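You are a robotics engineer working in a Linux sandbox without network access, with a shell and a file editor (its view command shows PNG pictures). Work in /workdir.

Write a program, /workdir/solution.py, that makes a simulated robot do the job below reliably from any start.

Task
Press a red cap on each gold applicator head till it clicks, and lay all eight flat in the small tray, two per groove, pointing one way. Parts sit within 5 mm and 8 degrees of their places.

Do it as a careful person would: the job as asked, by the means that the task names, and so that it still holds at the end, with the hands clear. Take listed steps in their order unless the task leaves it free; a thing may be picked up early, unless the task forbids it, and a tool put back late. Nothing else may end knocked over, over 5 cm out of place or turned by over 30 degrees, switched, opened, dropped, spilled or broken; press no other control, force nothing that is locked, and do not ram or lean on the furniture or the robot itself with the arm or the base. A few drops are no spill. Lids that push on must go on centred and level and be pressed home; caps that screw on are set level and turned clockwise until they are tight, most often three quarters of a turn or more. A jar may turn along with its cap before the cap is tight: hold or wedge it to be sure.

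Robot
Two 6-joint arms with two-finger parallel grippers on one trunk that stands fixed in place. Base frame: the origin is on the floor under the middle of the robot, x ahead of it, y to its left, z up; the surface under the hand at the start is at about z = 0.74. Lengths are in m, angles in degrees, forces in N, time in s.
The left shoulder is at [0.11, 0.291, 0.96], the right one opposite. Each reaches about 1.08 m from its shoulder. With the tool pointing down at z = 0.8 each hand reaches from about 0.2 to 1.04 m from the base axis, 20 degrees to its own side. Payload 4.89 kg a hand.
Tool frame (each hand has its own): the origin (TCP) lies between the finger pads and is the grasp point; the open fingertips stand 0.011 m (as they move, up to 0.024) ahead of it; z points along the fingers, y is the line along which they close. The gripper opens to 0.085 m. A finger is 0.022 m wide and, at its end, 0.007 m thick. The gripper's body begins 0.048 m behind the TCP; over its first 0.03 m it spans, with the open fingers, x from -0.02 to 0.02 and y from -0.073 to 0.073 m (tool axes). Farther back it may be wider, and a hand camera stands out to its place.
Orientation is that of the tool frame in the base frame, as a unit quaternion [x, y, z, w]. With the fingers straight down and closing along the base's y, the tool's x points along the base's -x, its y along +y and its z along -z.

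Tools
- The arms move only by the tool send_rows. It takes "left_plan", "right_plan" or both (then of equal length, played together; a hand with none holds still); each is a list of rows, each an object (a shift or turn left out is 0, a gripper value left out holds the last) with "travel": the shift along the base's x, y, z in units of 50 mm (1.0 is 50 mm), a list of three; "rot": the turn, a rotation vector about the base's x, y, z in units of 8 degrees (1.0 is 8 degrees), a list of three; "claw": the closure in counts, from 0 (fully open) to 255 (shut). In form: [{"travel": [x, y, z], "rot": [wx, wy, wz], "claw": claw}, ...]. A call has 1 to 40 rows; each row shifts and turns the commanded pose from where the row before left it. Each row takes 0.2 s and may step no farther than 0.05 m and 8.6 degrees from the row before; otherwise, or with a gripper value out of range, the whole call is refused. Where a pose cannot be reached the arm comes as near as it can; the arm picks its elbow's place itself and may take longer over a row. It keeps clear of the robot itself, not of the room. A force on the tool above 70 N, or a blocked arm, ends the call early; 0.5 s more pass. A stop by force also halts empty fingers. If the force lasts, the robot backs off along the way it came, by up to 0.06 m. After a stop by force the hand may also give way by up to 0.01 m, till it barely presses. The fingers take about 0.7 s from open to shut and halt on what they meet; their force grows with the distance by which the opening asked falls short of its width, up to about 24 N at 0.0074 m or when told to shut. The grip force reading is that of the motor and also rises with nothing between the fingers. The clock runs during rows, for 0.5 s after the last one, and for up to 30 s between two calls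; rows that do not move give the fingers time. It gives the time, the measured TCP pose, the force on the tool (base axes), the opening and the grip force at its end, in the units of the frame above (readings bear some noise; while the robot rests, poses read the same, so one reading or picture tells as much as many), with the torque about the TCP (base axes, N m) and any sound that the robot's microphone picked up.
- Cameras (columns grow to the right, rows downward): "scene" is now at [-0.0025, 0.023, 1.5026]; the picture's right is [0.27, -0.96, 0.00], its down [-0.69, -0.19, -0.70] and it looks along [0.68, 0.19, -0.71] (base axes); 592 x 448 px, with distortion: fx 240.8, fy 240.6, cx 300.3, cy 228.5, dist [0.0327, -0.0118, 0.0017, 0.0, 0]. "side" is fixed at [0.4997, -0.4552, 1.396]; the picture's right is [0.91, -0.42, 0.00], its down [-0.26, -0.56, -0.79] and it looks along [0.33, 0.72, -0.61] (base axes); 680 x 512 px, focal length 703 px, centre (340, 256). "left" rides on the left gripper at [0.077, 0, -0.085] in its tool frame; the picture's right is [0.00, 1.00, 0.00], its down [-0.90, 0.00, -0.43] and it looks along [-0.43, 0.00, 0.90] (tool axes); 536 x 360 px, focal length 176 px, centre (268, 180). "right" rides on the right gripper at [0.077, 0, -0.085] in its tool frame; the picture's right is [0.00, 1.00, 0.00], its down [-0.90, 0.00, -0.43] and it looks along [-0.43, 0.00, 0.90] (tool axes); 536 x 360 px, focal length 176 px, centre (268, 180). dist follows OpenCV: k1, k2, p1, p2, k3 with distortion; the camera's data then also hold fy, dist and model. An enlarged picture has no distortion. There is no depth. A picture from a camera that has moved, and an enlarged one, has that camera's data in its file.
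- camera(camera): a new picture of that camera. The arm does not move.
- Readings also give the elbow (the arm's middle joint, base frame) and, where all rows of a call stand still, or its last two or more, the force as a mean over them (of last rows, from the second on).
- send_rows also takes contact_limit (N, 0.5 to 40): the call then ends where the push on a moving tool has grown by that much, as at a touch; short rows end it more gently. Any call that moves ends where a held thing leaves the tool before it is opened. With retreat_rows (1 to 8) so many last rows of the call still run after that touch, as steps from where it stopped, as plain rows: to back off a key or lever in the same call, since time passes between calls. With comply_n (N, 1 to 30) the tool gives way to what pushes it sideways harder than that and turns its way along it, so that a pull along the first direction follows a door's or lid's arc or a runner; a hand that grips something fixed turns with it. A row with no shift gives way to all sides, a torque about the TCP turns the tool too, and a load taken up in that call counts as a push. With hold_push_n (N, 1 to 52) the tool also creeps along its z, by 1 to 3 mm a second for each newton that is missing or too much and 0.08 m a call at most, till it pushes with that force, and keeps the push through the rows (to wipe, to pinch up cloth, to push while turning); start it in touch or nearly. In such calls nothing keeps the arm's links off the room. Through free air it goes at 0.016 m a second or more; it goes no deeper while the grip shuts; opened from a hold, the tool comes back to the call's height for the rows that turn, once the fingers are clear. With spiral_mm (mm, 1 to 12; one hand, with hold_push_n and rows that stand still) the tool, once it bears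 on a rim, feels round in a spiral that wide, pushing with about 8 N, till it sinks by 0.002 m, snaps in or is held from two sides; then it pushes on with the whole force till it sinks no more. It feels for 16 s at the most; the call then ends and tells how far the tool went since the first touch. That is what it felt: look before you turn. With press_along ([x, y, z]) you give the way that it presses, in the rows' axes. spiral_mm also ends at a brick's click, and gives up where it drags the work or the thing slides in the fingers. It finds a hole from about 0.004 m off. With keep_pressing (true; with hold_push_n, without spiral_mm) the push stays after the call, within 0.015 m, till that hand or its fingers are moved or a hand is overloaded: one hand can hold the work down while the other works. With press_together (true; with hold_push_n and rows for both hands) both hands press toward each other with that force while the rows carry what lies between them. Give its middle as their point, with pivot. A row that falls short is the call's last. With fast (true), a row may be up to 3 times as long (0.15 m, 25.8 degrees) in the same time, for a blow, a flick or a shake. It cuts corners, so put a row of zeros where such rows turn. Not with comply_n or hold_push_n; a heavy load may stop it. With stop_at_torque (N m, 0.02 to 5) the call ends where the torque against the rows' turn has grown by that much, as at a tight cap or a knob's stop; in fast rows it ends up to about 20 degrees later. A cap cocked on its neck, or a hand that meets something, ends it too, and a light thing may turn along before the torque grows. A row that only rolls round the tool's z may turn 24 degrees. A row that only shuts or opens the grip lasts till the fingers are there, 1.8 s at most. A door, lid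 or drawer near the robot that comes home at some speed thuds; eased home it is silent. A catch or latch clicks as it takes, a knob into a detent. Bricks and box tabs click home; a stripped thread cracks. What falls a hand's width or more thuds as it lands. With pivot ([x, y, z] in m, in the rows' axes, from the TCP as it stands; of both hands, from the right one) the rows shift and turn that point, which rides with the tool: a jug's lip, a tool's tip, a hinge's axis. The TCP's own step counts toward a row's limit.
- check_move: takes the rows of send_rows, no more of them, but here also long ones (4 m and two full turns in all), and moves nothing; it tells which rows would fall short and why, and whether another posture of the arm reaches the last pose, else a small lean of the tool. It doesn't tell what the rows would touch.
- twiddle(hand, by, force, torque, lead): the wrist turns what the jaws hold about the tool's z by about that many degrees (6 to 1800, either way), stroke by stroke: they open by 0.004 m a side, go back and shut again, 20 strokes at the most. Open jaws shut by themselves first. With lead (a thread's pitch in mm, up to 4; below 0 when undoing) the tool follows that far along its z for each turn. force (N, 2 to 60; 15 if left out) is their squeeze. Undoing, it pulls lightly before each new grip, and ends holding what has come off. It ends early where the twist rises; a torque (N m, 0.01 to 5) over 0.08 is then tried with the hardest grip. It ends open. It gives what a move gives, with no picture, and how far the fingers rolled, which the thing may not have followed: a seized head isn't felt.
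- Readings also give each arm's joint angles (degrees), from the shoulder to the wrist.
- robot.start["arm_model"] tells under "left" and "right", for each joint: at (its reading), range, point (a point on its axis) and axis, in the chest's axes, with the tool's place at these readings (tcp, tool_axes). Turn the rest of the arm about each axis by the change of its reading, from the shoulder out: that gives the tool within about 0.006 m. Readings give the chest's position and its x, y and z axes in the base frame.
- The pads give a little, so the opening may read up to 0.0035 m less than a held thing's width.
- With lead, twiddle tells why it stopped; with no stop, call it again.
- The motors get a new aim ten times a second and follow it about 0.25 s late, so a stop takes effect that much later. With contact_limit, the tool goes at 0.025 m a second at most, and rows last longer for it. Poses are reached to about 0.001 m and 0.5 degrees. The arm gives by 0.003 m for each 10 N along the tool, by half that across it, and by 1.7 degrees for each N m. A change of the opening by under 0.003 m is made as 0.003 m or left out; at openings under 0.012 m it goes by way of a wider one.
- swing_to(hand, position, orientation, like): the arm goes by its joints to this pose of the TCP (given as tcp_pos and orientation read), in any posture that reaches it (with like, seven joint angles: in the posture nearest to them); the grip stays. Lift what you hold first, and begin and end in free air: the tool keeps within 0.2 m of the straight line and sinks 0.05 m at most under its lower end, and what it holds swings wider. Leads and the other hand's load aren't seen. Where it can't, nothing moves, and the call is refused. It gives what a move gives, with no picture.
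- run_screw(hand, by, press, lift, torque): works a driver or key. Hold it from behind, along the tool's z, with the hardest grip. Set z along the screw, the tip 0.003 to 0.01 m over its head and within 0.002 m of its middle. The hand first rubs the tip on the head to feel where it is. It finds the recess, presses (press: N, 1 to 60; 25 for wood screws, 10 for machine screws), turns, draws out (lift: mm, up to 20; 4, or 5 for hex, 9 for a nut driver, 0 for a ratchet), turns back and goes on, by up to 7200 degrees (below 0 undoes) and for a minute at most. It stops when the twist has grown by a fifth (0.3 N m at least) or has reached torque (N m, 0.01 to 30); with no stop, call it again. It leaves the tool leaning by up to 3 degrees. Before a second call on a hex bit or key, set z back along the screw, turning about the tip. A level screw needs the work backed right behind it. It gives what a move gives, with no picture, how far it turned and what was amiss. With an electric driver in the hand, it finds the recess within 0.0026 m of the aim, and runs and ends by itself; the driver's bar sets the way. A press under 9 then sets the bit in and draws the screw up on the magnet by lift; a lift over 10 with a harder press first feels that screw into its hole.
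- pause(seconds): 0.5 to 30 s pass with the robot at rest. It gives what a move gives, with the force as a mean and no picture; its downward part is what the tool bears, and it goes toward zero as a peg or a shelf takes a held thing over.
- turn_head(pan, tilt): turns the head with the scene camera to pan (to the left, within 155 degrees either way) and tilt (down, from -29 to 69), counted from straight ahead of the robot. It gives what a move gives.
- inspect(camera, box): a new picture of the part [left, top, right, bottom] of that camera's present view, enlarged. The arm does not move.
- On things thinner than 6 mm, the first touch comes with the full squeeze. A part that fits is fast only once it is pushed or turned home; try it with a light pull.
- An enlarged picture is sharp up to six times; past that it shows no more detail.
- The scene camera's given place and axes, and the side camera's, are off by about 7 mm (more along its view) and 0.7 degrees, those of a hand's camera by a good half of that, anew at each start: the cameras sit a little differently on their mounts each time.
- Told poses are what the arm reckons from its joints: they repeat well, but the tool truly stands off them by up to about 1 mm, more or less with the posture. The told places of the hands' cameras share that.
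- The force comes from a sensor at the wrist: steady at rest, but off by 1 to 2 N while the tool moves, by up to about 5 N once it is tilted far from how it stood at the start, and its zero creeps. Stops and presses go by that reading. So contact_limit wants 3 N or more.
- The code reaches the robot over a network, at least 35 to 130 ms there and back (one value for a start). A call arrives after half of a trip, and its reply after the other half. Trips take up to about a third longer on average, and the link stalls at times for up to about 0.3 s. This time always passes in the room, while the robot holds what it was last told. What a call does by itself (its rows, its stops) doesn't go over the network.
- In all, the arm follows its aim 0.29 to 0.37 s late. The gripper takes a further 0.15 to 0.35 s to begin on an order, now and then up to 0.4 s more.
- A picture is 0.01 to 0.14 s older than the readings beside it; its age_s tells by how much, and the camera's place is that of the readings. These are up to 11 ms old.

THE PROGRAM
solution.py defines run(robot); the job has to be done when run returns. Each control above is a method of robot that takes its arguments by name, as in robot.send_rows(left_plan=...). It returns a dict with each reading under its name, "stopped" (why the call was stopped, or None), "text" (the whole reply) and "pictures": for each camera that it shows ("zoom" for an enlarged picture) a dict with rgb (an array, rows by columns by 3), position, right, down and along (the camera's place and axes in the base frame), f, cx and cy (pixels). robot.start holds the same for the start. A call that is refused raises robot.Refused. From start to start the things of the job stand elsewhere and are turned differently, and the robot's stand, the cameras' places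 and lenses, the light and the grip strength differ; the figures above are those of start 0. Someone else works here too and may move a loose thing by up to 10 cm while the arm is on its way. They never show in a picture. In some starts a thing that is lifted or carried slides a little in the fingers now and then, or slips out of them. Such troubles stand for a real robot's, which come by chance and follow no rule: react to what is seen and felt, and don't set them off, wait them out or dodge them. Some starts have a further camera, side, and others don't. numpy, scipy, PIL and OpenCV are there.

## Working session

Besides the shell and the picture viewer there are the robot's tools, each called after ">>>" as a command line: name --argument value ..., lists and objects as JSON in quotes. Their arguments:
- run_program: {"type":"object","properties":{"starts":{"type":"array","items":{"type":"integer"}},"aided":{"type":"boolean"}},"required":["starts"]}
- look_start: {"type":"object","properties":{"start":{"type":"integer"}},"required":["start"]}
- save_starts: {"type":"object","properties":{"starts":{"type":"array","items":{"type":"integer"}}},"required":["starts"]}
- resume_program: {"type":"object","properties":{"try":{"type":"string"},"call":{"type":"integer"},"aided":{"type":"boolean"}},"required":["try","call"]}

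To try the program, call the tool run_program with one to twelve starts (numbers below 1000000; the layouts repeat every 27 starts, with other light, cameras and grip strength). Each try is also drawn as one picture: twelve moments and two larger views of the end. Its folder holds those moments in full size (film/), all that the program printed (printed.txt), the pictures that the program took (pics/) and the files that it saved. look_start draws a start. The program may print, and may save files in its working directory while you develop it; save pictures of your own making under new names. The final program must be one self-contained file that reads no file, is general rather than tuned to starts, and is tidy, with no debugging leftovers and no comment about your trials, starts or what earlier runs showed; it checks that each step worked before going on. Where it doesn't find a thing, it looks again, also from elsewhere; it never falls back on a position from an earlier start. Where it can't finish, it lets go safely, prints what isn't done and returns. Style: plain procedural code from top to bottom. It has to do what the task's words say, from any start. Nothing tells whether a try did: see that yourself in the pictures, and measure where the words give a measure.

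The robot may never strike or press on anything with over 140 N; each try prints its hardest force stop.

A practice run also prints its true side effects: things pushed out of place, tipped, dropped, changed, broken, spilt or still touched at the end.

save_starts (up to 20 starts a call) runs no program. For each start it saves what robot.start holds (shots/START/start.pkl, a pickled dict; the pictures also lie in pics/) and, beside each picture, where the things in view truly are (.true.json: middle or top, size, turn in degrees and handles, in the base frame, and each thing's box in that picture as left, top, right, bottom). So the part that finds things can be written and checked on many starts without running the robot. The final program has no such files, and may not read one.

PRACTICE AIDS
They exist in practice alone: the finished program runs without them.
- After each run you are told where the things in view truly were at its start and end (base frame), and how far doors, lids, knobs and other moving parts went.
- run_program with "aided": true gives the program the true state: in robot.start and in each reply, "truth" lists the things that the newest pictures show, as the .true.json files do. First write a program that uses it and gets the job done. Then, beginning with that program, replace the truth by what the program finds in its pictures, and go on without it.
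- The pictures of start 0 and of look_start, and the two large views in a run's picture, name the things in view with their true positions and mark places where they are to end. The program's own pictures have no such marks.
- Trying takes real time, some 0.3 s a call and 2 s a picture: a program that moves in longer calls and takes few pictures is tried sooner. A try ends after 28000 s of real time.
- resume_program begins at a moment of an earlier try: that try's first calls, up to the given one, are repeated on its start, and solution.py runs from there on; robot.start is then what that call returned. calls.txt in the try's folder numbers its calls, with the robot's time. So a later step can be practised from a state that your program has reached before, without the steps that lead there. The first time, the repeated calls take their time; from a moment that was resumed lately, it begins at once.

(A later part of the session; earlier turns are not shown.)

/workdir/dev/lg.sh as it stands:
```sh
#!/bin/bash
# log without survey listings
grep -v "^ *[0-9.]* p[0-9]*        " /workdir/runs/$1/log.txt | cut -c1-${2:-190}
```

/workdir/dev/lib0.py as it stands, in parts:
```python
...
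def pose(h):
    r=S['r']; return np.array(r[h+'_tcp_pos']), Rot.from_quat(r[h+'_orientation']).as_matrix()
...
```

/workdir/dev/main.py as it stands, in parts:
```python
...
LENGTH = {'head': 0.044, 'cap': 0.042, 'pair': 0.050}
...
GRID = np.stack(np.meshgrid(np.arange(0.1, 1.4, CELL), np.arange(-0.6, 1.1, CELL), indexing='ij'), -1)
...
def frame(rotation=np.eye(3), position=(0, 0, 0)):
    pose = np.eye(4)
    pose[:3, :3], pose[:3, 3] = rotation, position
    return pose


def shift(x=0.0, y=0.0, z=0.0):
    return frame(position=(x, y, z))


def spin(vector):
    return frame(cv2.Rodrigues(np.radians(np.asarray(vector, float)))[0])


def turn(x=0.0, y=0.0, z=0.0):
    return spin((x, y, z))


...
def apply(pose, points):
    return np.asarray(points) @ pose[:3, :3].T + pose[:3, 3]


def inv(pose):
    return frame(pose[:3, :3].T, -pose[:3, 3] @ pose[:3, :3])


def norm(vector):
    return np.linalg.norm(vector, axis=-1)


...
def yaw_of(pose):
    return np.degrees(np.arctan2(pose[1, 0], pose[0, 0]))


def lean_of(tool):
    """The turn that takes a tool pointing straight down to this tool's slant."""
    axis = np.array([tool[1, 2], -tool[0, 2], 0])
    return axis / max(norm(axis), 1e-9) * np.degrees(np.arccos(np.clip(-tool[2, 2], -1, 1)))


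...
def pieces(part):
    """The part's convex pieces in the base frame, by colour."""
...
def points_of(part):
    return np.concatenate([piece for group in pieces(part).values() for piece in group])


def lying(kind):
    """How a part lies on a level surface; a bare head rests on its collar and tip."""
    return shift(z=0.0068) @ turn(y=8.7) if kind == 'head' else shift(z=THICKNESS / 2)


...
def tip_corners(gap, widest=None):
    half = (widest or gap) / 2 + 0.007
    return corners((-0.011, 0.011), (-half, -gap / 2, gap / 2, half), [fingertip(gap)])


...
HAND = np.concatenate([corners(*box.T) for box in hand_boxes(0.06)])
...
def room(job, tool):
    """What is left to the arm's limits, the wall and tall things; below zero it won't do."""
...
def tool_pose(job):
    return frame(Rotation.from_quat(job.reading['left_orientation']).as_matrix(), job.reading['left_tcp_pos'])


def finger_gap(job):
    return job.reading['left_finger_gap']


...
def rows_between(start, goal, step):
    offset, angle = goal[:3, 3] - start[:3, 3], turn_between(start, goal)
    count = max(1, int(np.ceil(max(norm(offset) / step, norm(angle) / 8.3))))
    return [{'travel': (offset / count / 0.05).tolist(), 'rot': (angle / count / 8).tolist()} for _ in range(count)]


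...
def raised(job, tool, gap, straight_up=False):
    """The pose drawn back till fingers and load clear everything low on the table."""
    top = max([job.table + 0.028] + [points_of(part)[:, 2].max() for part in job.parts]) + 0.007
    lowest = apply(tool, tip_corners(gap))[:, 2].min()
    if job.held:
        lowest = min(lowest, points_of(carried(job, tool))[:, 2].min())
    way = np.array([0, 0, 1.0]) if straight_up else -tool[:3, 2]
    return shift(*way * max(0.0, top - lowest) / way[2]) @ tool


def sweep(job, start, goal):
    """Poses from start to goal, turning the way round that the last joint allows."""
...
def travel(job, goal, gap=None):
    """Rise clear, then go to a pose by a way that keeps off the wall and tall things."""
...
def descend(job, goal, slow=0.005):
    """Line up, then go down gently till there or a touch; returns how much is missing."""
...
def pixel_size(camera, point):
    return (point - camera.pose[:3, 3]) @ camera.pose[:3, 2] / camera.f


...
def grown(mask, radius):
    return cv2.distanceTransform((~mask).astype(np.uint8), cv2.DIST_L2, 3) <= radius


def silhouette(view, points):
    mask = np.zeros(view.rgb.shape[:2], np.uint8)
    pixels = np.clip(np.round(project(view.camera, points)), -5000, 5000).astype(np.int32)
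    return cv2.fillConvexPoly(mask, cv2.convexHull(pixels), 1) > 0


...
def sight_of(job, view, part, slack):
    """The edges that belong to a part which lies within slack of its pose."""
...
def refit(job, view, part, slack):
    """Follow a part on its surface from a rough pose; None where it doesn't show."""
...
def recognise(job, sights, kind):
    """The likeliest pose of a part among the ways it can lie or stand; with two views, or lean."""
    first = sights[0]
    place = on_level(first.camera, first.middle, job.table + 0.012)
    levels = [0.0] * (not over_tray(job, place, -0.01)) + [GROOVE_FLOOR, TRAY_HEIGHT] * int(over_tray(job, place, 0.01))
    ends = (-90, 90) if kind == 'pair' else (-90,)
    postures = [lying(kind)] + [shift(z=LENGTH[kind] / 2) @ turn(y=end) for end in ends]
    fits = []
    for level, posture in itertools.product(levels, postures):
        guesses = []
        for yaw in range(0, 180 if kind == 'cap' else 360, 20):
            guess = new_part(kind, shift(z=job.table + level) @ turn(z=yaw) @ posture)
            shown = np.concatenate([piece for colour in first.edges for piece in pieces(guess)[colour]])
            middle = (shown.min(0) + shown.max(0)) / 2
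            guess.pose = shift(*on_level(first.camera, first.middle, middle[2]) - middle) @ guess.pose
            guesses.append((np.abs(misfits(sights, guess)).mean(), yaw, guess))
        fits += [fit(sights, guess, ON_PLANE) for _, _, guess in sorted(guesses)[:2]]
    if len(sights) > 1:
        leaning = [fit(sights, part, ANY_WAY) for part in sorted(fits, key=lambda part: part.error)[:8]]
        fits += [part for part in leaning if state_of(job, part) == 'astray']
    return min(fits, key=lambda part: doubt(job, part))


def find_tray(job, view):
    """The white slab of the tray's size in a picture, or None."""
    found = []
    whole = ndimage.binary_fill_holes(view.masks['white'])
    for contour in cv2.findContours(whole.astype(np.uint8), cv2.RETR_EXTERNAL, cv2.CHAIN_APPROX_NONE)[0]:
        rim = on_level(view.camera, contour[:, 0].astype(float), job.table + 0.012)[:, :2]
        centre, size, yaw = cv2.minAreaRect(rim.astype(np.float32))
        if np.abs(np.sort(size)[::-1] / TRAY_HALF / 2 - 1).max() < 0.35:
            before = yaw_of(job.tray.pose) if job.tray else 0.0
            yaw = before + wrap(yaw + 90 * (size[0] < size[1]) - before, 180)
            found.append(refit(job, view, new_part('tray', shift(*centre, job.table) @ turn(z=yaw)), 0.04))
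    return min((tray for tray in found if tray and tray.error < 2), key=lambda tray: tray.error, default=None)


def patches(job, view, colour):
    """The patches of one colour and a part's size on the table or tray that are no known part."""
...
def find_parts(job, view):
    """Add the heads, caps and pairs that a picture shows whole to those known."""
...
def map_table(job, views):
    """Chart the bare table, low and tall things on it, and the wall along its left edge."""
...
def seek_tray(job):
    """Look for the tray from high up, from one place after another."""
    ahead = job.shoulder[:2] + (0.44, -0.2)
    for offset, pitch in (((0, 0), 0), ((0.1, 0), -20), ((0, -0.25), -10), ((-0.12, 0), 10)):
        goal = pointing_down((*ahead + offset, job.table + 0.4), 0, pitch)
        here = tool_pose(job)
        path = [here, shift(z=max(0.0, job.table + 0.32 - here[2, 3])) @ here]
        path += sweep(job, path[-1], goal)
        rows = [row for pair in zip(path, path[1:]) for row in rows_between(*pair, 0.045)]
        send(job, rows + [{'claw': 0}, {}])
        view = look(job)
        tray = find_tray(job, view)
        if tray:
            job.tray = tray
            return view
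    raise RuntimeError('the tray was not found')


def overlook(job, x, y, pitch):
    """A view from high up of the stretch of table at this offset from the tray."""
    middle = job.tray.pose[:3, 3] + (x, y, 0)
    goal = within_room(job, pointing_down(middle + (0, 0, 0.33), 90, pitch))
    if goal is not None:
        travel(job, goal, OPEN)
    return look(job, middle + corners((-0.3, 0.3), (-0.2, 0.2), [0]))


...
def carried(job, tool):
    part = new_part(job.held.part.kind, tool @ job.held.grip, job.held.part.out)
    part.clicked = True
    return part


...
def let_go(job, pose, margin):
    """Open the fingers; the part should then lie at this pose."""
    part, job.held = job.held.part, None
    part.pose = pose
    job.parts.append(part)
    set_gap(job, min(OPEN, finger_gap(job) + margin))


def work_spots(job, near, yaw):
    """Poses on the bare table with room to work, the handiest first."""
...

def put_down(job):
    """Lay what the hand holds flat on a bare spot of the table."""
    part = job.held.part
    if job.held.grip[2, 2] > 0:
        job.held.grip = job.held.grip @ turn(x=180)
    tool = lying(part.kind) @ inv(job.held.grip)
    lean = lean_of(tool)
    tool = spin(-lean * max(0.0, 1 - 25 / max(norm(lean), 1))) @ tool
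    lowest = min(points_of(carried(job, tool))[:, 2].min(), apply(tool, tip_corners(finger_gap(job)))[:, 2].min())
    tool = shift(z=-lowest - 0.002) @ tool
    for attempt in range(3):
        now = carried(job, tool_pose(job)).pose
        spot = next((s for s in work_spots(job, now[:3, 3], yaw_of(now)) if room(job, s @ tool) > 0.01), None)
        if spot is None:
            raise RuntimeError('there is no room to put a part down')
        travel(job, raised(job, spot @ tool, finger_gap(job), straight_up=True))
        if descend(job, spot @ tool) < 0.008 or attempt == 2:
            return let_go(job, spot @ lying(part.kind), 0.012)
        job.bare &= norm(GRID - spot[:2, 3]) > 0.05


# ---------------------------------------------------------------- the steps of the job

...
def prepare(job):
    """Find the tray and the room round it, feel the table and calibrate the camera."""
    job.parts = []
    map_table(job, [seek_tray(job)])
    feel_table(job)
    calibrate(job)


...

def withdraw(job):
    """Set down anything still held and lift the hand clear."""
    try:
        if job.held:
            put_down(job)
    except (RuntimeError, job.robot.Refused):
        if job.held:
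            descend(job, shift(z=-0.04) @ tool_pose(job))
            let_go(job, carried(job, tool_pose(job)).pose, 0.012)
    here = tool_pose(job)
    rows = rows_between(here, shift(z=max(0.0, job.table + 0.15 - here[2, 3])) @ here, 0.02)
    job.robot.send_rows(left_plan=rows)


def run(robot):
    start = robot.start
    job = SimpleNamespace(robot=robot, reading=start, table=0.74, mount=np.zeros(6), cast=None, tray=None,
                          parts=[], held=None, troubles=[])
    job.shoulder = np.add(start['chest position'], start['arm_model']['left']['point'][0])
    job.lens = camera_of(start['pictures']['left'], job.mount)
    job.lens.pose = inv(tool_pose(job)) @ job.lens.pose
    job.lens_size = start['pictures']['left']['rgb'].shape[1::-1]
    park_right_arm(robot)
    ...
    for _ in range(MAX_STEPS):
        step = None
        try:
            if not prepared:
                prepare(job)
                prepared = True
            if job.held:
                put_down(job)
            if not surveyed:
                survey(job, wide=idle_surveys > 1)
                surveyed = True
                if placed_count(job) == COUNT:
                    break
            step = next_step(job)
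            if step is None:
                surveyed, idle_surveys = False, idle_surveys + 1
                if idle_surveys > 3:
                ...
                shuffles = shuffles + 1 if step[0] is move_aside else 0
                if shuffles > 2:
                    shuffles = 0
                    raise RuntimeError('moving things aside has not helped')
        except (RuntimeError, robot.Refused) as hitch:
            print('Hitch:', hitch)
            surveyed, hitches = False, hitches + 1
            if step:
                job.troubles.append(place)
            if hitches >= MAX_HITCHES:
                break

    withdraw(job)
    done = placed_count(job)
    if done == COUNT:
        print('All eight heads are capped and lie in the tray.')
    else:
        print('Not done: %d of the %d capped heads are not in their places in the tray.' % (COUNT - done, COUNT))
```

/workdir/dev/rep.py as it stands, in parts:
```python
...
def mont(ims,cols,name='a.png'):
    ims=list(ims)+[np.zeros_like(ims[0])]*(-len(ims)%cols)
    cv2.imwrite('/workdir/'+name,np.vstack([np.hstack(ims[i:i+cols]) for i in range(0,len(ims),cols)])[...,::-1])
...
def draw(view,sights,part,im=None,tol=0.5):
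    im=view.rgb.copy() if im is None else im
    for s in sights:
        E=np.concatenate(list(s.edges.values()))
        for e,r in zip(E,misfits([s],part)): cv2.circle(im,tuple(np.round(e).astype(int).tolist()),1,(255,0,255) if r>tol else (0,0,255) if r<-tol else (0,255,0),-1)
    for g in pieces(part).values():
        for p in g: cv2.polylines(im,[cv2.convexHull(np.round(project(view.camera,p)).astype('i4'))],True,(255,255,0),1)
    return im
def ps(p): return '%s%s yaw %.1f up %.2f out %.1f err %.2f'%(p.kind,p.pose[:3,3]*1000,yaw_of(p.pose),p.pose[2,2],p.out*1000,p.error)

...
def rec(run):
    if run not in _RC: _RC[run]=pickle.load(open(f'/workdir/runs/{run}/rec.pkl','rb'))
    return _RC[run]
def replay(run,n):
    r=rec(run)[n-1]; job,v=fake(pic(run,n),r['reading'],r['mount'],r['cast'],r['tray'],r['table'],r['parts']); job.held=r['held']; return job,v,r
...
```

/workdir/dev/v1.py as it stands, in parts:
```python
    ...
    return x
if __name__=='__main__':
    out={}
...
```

View /workdir/a.png

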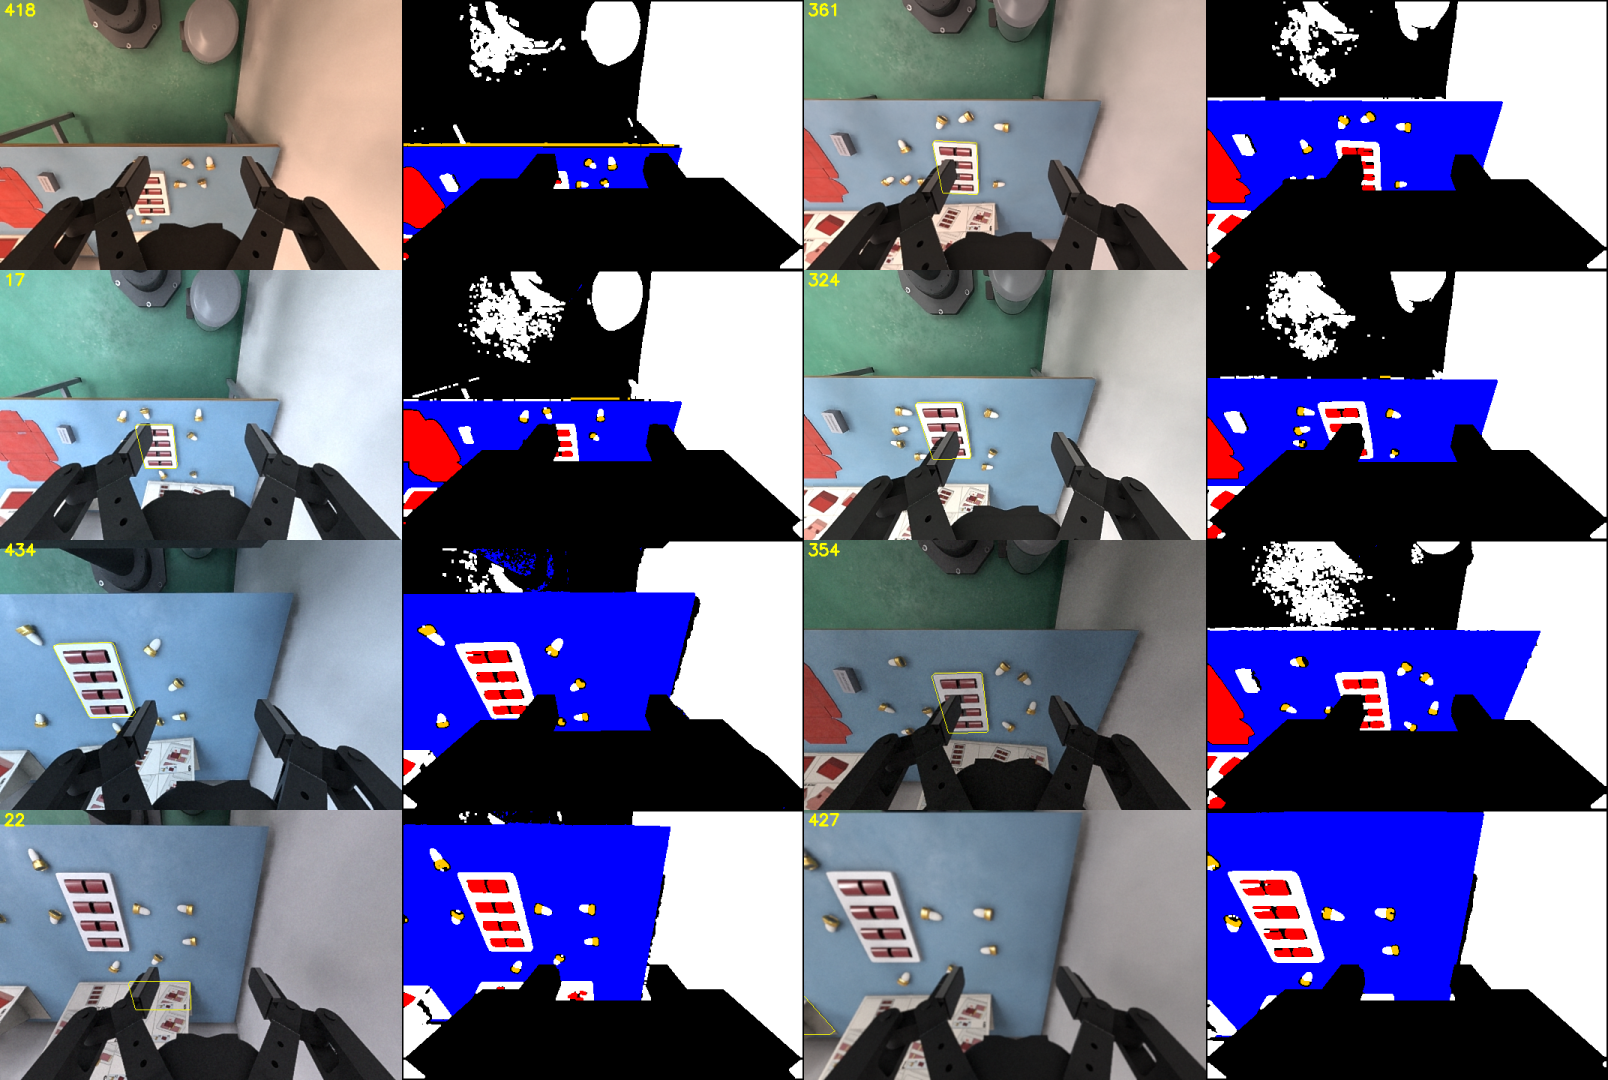

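```bash
cd /workdir/dev; python3 - <<'E'
s=open('main.py').read()
def rep(old,new):
    global s
    assert s.count(old)==1,(s.count(old),old)
    s=s.replace(old,new)
rep('''    """The white slab of the tray's size in a picture, or None."""
    found = []
''','''    """The white slab of the tray's size with table all round it in a picture, or None."""
    def plausible(tray):
        shape = silhouette(view, points_of(tray))
        ring = grown(shape, 0.012 / pixel_size(view.camera, tray.pose[:3, 3])) & ~shape
        return tray.error < 2 and view.table[ring].sum() > 0.65 * ring.sum()

    found = []
''')
rep('''    return min((tray for tray in found if tray and tray.error < 2), key=lambda tray: tray.error, default=None)''',
'''    return min((tray for tray in found if tray and plausible(tray)), key=lambda tray: tray.error, default=None)''')
rep('''        path = [here, shift(z=max(0.0, job.table + 0.32 - here[2, 3])) @ here]
        path += sweep(job, path[-1], goal)
''','''        path = [here, shift(z=0.03) @ here, frame(here[:3, :3], goal[:3, 3])]
        path += sweep(job, path[-1], goal)
''')
rep('''    job.parts = []
    map_table(job, [seek_tray(job)])''','''    job.parts, job.cast = [], None
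    map_table(job, [seek_tray(job)])''')
rep(s[s.index("def put_down(job):"):s.index("# ---------------------------------------------------------------- the steps of the job")],
'''def laying_flat(job, most_lean):
    """The tool over a spot where the held part lies as flat as this much lean allows."""
    tool = lying(job.held.part.kind) @ inv(job.held.grip)
    lean = lean_of(tool)
    tool = spin(-lean * max(0.0, 1 - most_lean / max(norm(lean), 1))) @ tool
    lowest = min(points_of(carried(job, tool))[:, 2].min(), apply(tool, tip_corners(finger_gap(job)))[:, 2].min())
    return shift(z=-lowest - 0.002) @ tool


def put_down(job):
    """Lay what the hand holds flat on a bare spot of the table."""
    if job.held.grip[2, 2] > 0:
        job.held.grip = job.held.grip @ turn(x=180)
    tools = [laying_flat(job, lean) for lean in (25, 20, 15, 10, 0)]
    tool = next((tool for tool in tools if apply(tool, HAND[-8:])[:, 2].min() > 0.041), tools[-1])
    for attempt in range(3):
        now = carried(job, tool_pose(job)).pose
        spot = next((s for s in work_spots(job, now[:3, 3], yaw_of(now)) if room(job, s @ tool) > 0.01), None)
        if spot is None:
            raise RuntimeError('there is no room to put a part down')
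        travel(job, raised(job, spot @ tool, finger_gap(job), straight_up=True))
        if descend(job, spot @ tool) < 0.008 or attempt == 2:
            return let_go(job, spot @ lying(job.held.part.kind), 0.012)
        job.bare &= norm(GRID - spot[:2, 3]) > 0.05


def put_down_here(job):
    """Lower the hand till what it holds touches, and let go."""
    here = tool_pose(job)
    try:
        descend(job, shift(z=job.table - 0.002 - points_of(carried(job, here))[:, 2].min()) @ here, slow=0.02)
    finally:
        if job.held:
            let_go(job, carried(job, tool_pose(job)).pose, 0.012)


def free_hand(job):
    """Set down anything still held, on a bare spot if that can be done."""
    for way in (put_down, put_down_here):
        try:
            if job.held:
                way(job)
        except (RuntimeError, job.robot.Refused) as hitch:
            print('Hitch:', hitch)


''')
rep(s[s.index("def withdraw(job):"):s.index("def run(robot):")],
'''def lift_clear(job):
    here = tool_pose(job)
    job.robot.send_rows(left_plan=rows_between(here, shift(z=max(0.0, job.table + 0.15 - here[2, 3])) @ here, 0.02))


''')
rep('''            if job.held:
                put_down(job)
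            if not surveyed:''','''            if not surveyed:''')
rep('''                job.troubles.append(place)
            if hitches''','''                job.troubles.append(place)
            free_hand(job)
            if hitches''')
rep("    withdraw(job)\n","    lift_clear(job)\n")
rep('''    """The likeliest pose of a part among the ways it can lie or stand; with two views, or lean."""''','''    """The likeliest way a part lies or stands; given two views, leaning poses are tried too."""''')
open('main.py','w').write(s)
E
python3 t12.py | tail -48 | awk '$2>0 || NR<4' | head -30; for r in 200 204 205 209; do echo == $r; ./lg.sh 013_start$r 170 | grep -B7 -E "!!.*(reached|come down|met some)" | grep -v "descend\|gap asked" ; done
```

```text
 [357.     -1.     -1.      0.53 ]
 [358.     -1.     -1.      0.728]
 [359.     -1.     -1.      0.625]
 [364.     60.183   0.797   0.553]
 [421.     59.823   0.516   0.502]
 [426.     57.439   0.872   0.655]
 [431.     60.645   0.771   0.596]
 [433.     48.777   0.681   0.561]
== 200
 281.5 p064 FAULT drop cap at [530.5 288.9 783.6] 
 286.7 p064 !! in send : the part slipped out of the fingers
 300.0 p078 SURVEY tray[446.8 178.  739.8] yaw -0.2 up 1.00 out 0.0 err 0.17 wall [  0. 100.] 0.632 {'head': 7, 'cap': 7, 'pair': 1} cpu 5.4
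 300.0 p078 FAULT tray by 91
 300.0 p078 MOVE_ASIDE head[632.5 207.  746.6] yaw -72.8 up 0.99 out 0.0 err 0.16 astray
 300.0 p078 !! in move_aside : a head cannot be reached
== 204
 219.7 p039   put cap[772.  60. 749.] yaw 3.4 up 1.00 out 0.0 err 0.37
 219.7 p039 FAULT tray by 94
 219.7 p039 MOVE_ASIDE head[552.5 163.4 746.8] yaw -111.4 up 0.99 out 0.0 err 0.15 astray
 219.7 p039 !! in move_aside : a head cannot be reached
--
 507.2 p092   examine head[544.8  74.6 746.8] yaw 108.2 up 0.99 out 0.0 err 0.12 table moved [-0.1 -1.   0. ] 0.2   TRUE-est [-0.8 -0.6  0.2] dyaw -0.2 tilt 99 (est 99)
 507.2 p092   grasp cost 0.4 open 45.0 lean [-4.7 -1.6] roll -49 room 54 q7 -49.4
 518.6 p093   hold head slide [ 0.1  0.2 -0. ] turn [0. 0. 0.] errs [0.15, 0.12]  TRUE-est [-0.3 -0.8  1. ] dyaw -0.0 tilt 90 (est 90)
 518.6 p094   examine cap[668.9  12.5 749. ] yaw -56.9 up 1.00 out 0.0 err 0.43 table moved [4.1 9.  0. ] 1.1 mouth  TRUE-est [-16.9  34.5  -0. ] dyaw 0.9 tilt 90 (est 90
 522.5 p094 !! in insert : the head did not come down on the table
== 205
 224.1 p047   hold head slide [-0.3 -0.5  0. ] turn [ 0. -0.  0.] errs [0.17, 0.11]  TRUE-est [ 1.3 -0.8  1.6] dyaw -1.0 tilt 89 (est 90)
 224.1 p048   examine cap[758.6 324.3 748.1] yaw -40.0 up 1.00 out 0.0 err 0.08 table moved [ 0.2 -0.7  0. ] 0.0 mouth  TRUE-est [ 1.4 -0.3  0.9] dyaw 0.0 tilt 90 (est 90
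 234.6 p048 SQUEEZE pair[759.4 323.6 748.1] yaw -40.0 up 1.00 out 4.0 err inf table
 234.6 p048 FAULT move pair by 87
 234.6 p048 !! in squeeze : a pair cannot be reached
== 209
  67.2 p022   put cap[808.   0. 749.] yaw -119.7 up 1.00 out 0.0 err 0.42
  67.2 p022 CHECK_CAP cap[808.   0. 749.] yaw -119.7 up 1.00 out 0.0 err 0.42 table
  67.2 p022 FAULT move cap by 65
  70.4 p023 !! in examine : a cap is not where it was
  86.2 p036 SURVEY tray[746.  178.1 740. ] yaw -0.1 up 1.00 out 0.0 err 0.24 wall [  0. 100.] 0.632 {'head': 8, 'cap': 8, 'pair': 0} cpu 3.8
  86.2 p036 FAULT tray by 85
  86.2 p036 MOVE_ASIDE head[751.2  34.  746.8] yaw -132.7 up 0.99 out 0.0 err 0.22 astray
  86.2 p036 !! in move_aside : a head cannot be reached
--
 300.4 p084 SQUEEZE pair[713.3 -60.5 749. ] yaw 30.6 up 1.00 out 4.0 err inf table
 308.7 p085   examine pair[719.4 -56.5 749. ] yaw 29.7 up 1.00 out 17.9 err 0.39 table moved [6.1 4.  0. ] 0.9   TRUE-est [23.3 14.1 -0. ] dyaw 0.3 tilt 90 (est 90)
 308.7 p085   grasp cost 0.0 open 81.9 lean [ 0. -0.] roll 146 room 54 q7 147.6
 313.9 p085 !! in straddle : the fingers met something on the way down
```

```bash
cd /workdir/dev; cat > t14.py <<'E'
from rep import *
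from multiprocessing import Pool
def share(view,part):
    shape=np.any([silhouette(view,p) for g in pieces(part).values() for p in g],axis=0)&~view.hidden
    return view.table[shape].sum()/max(1,shape.sum())
def one(run):
    out=[]
    for r in rec(run):
        if r['who']!='examine': continue
        job,v,r=replay(run,r['n'])
        p=r['subject']
        f=refit(job,v,p,0.012)
        if f: out.append((share(v,f),f.error,run,r['n'],p.kind))
    return out
if __name__=='__main__':
    runs=[r.split('/')[-1] for r in sorted(glob.glob('/workdir/runs/01[23]_*')) if '202' not in r]
    O=sum(Pool(8).map(one,runs),[])
    for k in LENGTH:
        a=np.array([o[0] for o in O if o[4]==k and o[1]<0.6]); print(k,len(a),np.round(np.percentile(a,[50,90,99,100]),3).tolist())
    for o in sorted(O,reverse=True)[:30]: print('%.3f %.2f'%o[:2],*o[2:])
E
nproc; python3 t14.py
```

```text
2
head 188 [0.0, 0.001, 0.06, 0.075]
cap 522 [0.0, 0.0, 0.153, 0.989]
pair 532 [0.0, 0.004, 0.024, 0.14]
0.989 0.43 013_start204 94 cap
0.988 0.19 013_start204 91 cap
0.874 1.53 013_start208 24 head
0.594 0.33 013_start209 71 cap
0.578 1.13 013_start205 155 cap
0.561 2.01 013_start203 139 head
0.527 1.24 013_start209 70 cap
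0.513 1.03 013_start207 101 head
0.400 1.36 013_start207 102 head
0.340 1.42 013_start200 40 head
0.314 1.47 013_start207 100 head
0.257 0.77 013_start207 24 pair
0.226 0.23 013_start204 154 cap
0.207 1.01 013_start205 156 cap
0.186 1.55 013_start209 158 pair
0.185 0.28 013_start204 155 cap
0.159 0.43 013_start208 84 cap
0.153 0.95 013_start207 103 head
0.140 0.39 013_start209 85 pair
0.138 0.88 013_start200 41 head
0.129 0.52 013_start204 113 cap
0.094 0.65 013_start204 156 cap
0.075 0.09 013_start205 122 head
0.073 0.51 013_start203 88 cap
0.067 0.69 013_start204 142 cap
0.065 0.91 013_start205 104 cap
0.062 0.10 013_start205 174 head
0.061 0.50 013_start203 87 cap
0.060 0.71 013_start205 157 cap
0.059 0.15 013_start204 51 head
```

```bash
cd /workdir/dev; cat > t15.py <<'E'
from rep import *
ims=[]
for a in sys.argv[1:]:
    run,n=a.split(':'); n=int(n)
    job,v,r=replay(run,n); p=r['subject']; f=refit(job,v,p,0.012)
    im=v.rgb.copy()
    if f: im=draw(v,[sight_of(job,v,f,0.003)],f)
    cv2.putText(im,a,(5,20),0,0.7,(0,255,0),2); ims.append(im)
mont(ims,3)
E
python3 t15.py 013_start204:91 013_start209:71 013_start204:154 013_start204:155 013_start208:84 013_start209:85 013_start204:113 013_start205:122 013_start203:88
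```

```text
(no output)
```

View /workdir/a.png

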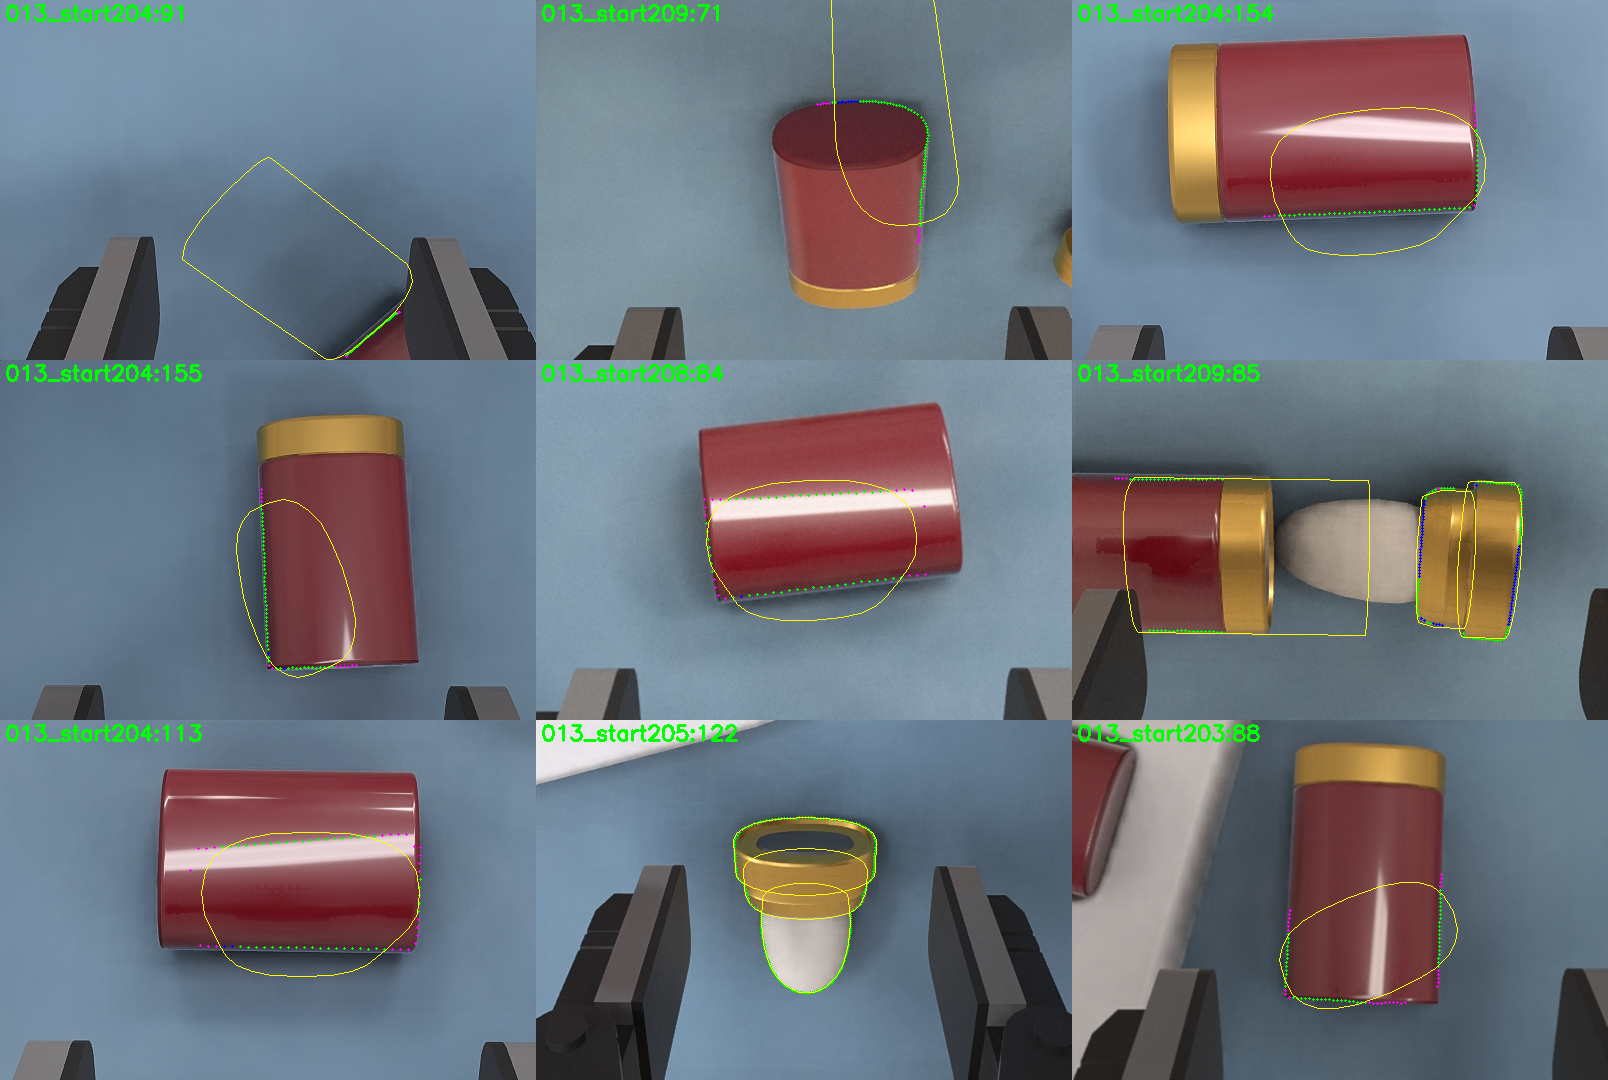

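```bash
cd /workdir/dev; cat > t16.py <<'E'
from rep import *
ims=[]
for a in sys.argv[1:]:
    run,n=a.split(':'); n=int(n); R=rec(run)
    p=R[n-1]['subject']
    k=n-1
    while R[k]['who']!='survey': k-=1
    while k>0 and any(norm(q.pose[:3,3]-p.pose[:3,3])<0.025 for q in R[k]['parts']) and R[k]['who'] in('survey','overlook'): k-=1
    job,v,r=replay(run,k+1)
    im=v.rgb.copy(); m=np.zeros_like(im); m[v.table]=(0,0,255); m[v.masks['white']]=255; m[v.masks['red']]=(255,0,0); m[v.masks['gold']]=(255,200,0)
    old=len(job.parts)
    P=[(c,int(q.mask.sum()*q.size**2*1e6),q.whole,(q.place*1000).round()) for c in('gold','red') for q in patches(job,v,c)]
    find_parts(job,v)
    for q in job.parts[old:]: im=draw(v,[],q,im)
    print(a,'from',k+1,r['who'],ps(p)); print('   ',P); print('   ',[ps(q) for q in job.parts[old:]])
    cv2.putText(im,run+':%d'%(k+1),(5,20),0,0.7,(0,255,0),2); ims+=[im,m]
mont(ims,4)
a=cv2.imread('/workdir/a.png'); cv2.imwrite('/workdir/a.png',cv2.resize(a,None,fx=0.75,fy=0.75,interpolation=cv2.INTER_AREA))
E
python3 t16.py 013_start204:154 013_start209:70 013_start203:87 013_start208:84 013_start204:113 013_start205:155 013_start205:104 013_start204:142
```

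```text
013_start204:154 from 146 survey cap[748.1   11.78 761.02] yaw 131.7 up 0.00 out 0.0 err 0.57
    [('gold', 328, True, array([779.,  19., 752.])), ('red', 875, False, array([765.,  -5., 752.])), ('red', 624, True, array([754.,   7., 752.]))]
    ['head[783.1   31.34 746.82] yaw 68.3 up 0.99 out 0.0 err 1.26', 'cap[748.1   11.78 761.02] yaw 131.7 up 0.00 out 0.0 err 0.57']
013_start209:70 from 61 survey cap[791.25   2.11 761.02] yaw 148.1 up 0.00 out 0.0 err 0.63
    [('gold', 312, True, array([817.,  16., 752.])), ('gold', 563, False, array([760.,  44., 752.])), ('red', 891, True, array([809., -12., 752.])), ('red', 524, True, array([796.,  -2., 752.]))]
    ['head[821.78  24.72 746.82] yaw 60.6 up 0.99 out 0.0 err 0.81', 'cap[791.25   2.11 761.02] yaw 148.1 up 0.00 out 0.0 err 0.63', 'cap[804.95  -6.5  749.02] yaw 60.9 up 1.00 out 0.0 err 0.07']
013_start203:87 from 81 survey cap[640.02 160.7  761.32] yaw 110.8 up 0.00 out 0.0 err 0.67
    [('gold', 288, True, array([667., 177., 752.])), ('red', 561, True, array([646., 160., 752.])), ('red', 763, True, array([641., 176., 752.]))]
    ['head[652.85 179.07 747.12] yaw 176.0 up 0.99 out 0.0 err 1.09', 'cap[635.3  175.79 761.32] yaw 110.6 up 0.00 out 0.0 err 0.95', 'cap[640.02 160.7  761.32] yaw 110.8 up 0.00 out 0.0 err 0.67']
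013_start208:84 from 77 survey cap[735.08 -67.82 761.62] yaw 111.3 up 0.00 out 0.0 err 1.08
    [('red', 865, True, array([742., -87., 753.])), ('red', 610, True, array([735., -72., 753.]))]
    ['cap[740.99 -80.87 761.62] yaw 113.7 up 0.00 out 0.0 err 1.32', 'cap[735.08 -67.82 761.62] yaw 111.3 up 0.00 out 0.0 err 1.08']
013_start204:113 from 107 survey cap[661.66  47.32 761.02] yaw 56.4 up 0.00 out 0.0 err 1.23
    [('gold', 620, True, array([587.,  26., 752.])), ('red', 687, True, array([649.,  29., 752.])), ('red', 705, True, array([658.,  43., 752.]))]
    ['head[580.38  38.03 746.82] yaw 113.7 up 0.99 out 0.0 err 0.15', 'cap[653.38  36.14 749.02] yaw 145.5 up 1.00 out 0.0 err 0.32', 'cap[661.66  47.32 761.02] yaw 56.4 up 0.00 out 0.0 err 1.23']
013_start205:155 from 150 survey cap[639.6   16.37 760.12] yaw 142.3 up 0.00 out 0.0 err 0.39
    [('gold', 256, True, array([661.,  29., 751.])), ('red', 846, True, array([650.,   3., 751.])), ('red', 496, True, array([637.,  15., 751.]))]
    ['head[674.23  36.01 745.92] yaw 30.5 up 0.99 out 0.0 err 0.73', 'cap[639.6   16.37 760.12] yaw 142.3 up 0.00 out 0.0 err 0.39', 'cap[651.04   5.87 760.12] yaw 131.7 up 0.00 out 0.0 err 0.83']
013_start205:104 from 98 survey cap[609.03  27.83 760.12] yaw 85.2 up 0.00 out 0.0 err 0.85
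    [('gold', 93, True, array([633.,  23., 751.])), ('gold', 156, True, array([633.,  40., 751.])), ('gold', 496, True, array([577.,  70., 751.])), ('red', 620, True, array([607.,  23., 751.])), ('red', 662, True, array([607.,  40., 751.]))]
    ['head[650.17  34.14 745.92] yaw 5.8 up 0.99 out 0.0 err 0.41', 'cap[609.03  27.83 760.12] yaw 85.2 up 0.00 out 0.0 err 0.85', 'pair[612.12  31.06 748.12] yaw -178.5 up 1.00 out 0.2 err 0.75', 'head[576.49  56.41 745.92] yaw -88.6 up 0.99 out 0.0 err 0.24']
013_start204:142 from 135 survey cap[683.91  31.8  761.02] yaw 140.3 up 0.00 out 0.0 err 0.42
    [('gold', 319, True, array([707.,  45., 752.])), ('red', 822, True, array([696.,  19., 752.])), ('red', 539, True, array([684.,  30., 752.]))]
    ['head[717.77  60.34 746.82] yaw 53.3 up 0.99 out 0.0 err 0.80', 'cap[683.91  31.8  761.02] yaw 140.3 up 0.00 out 0.0 err 0.42', 'cap[692.    24.78 749.02] yaw 54.1 up 1.00 out 0.0 err 0.09']
```

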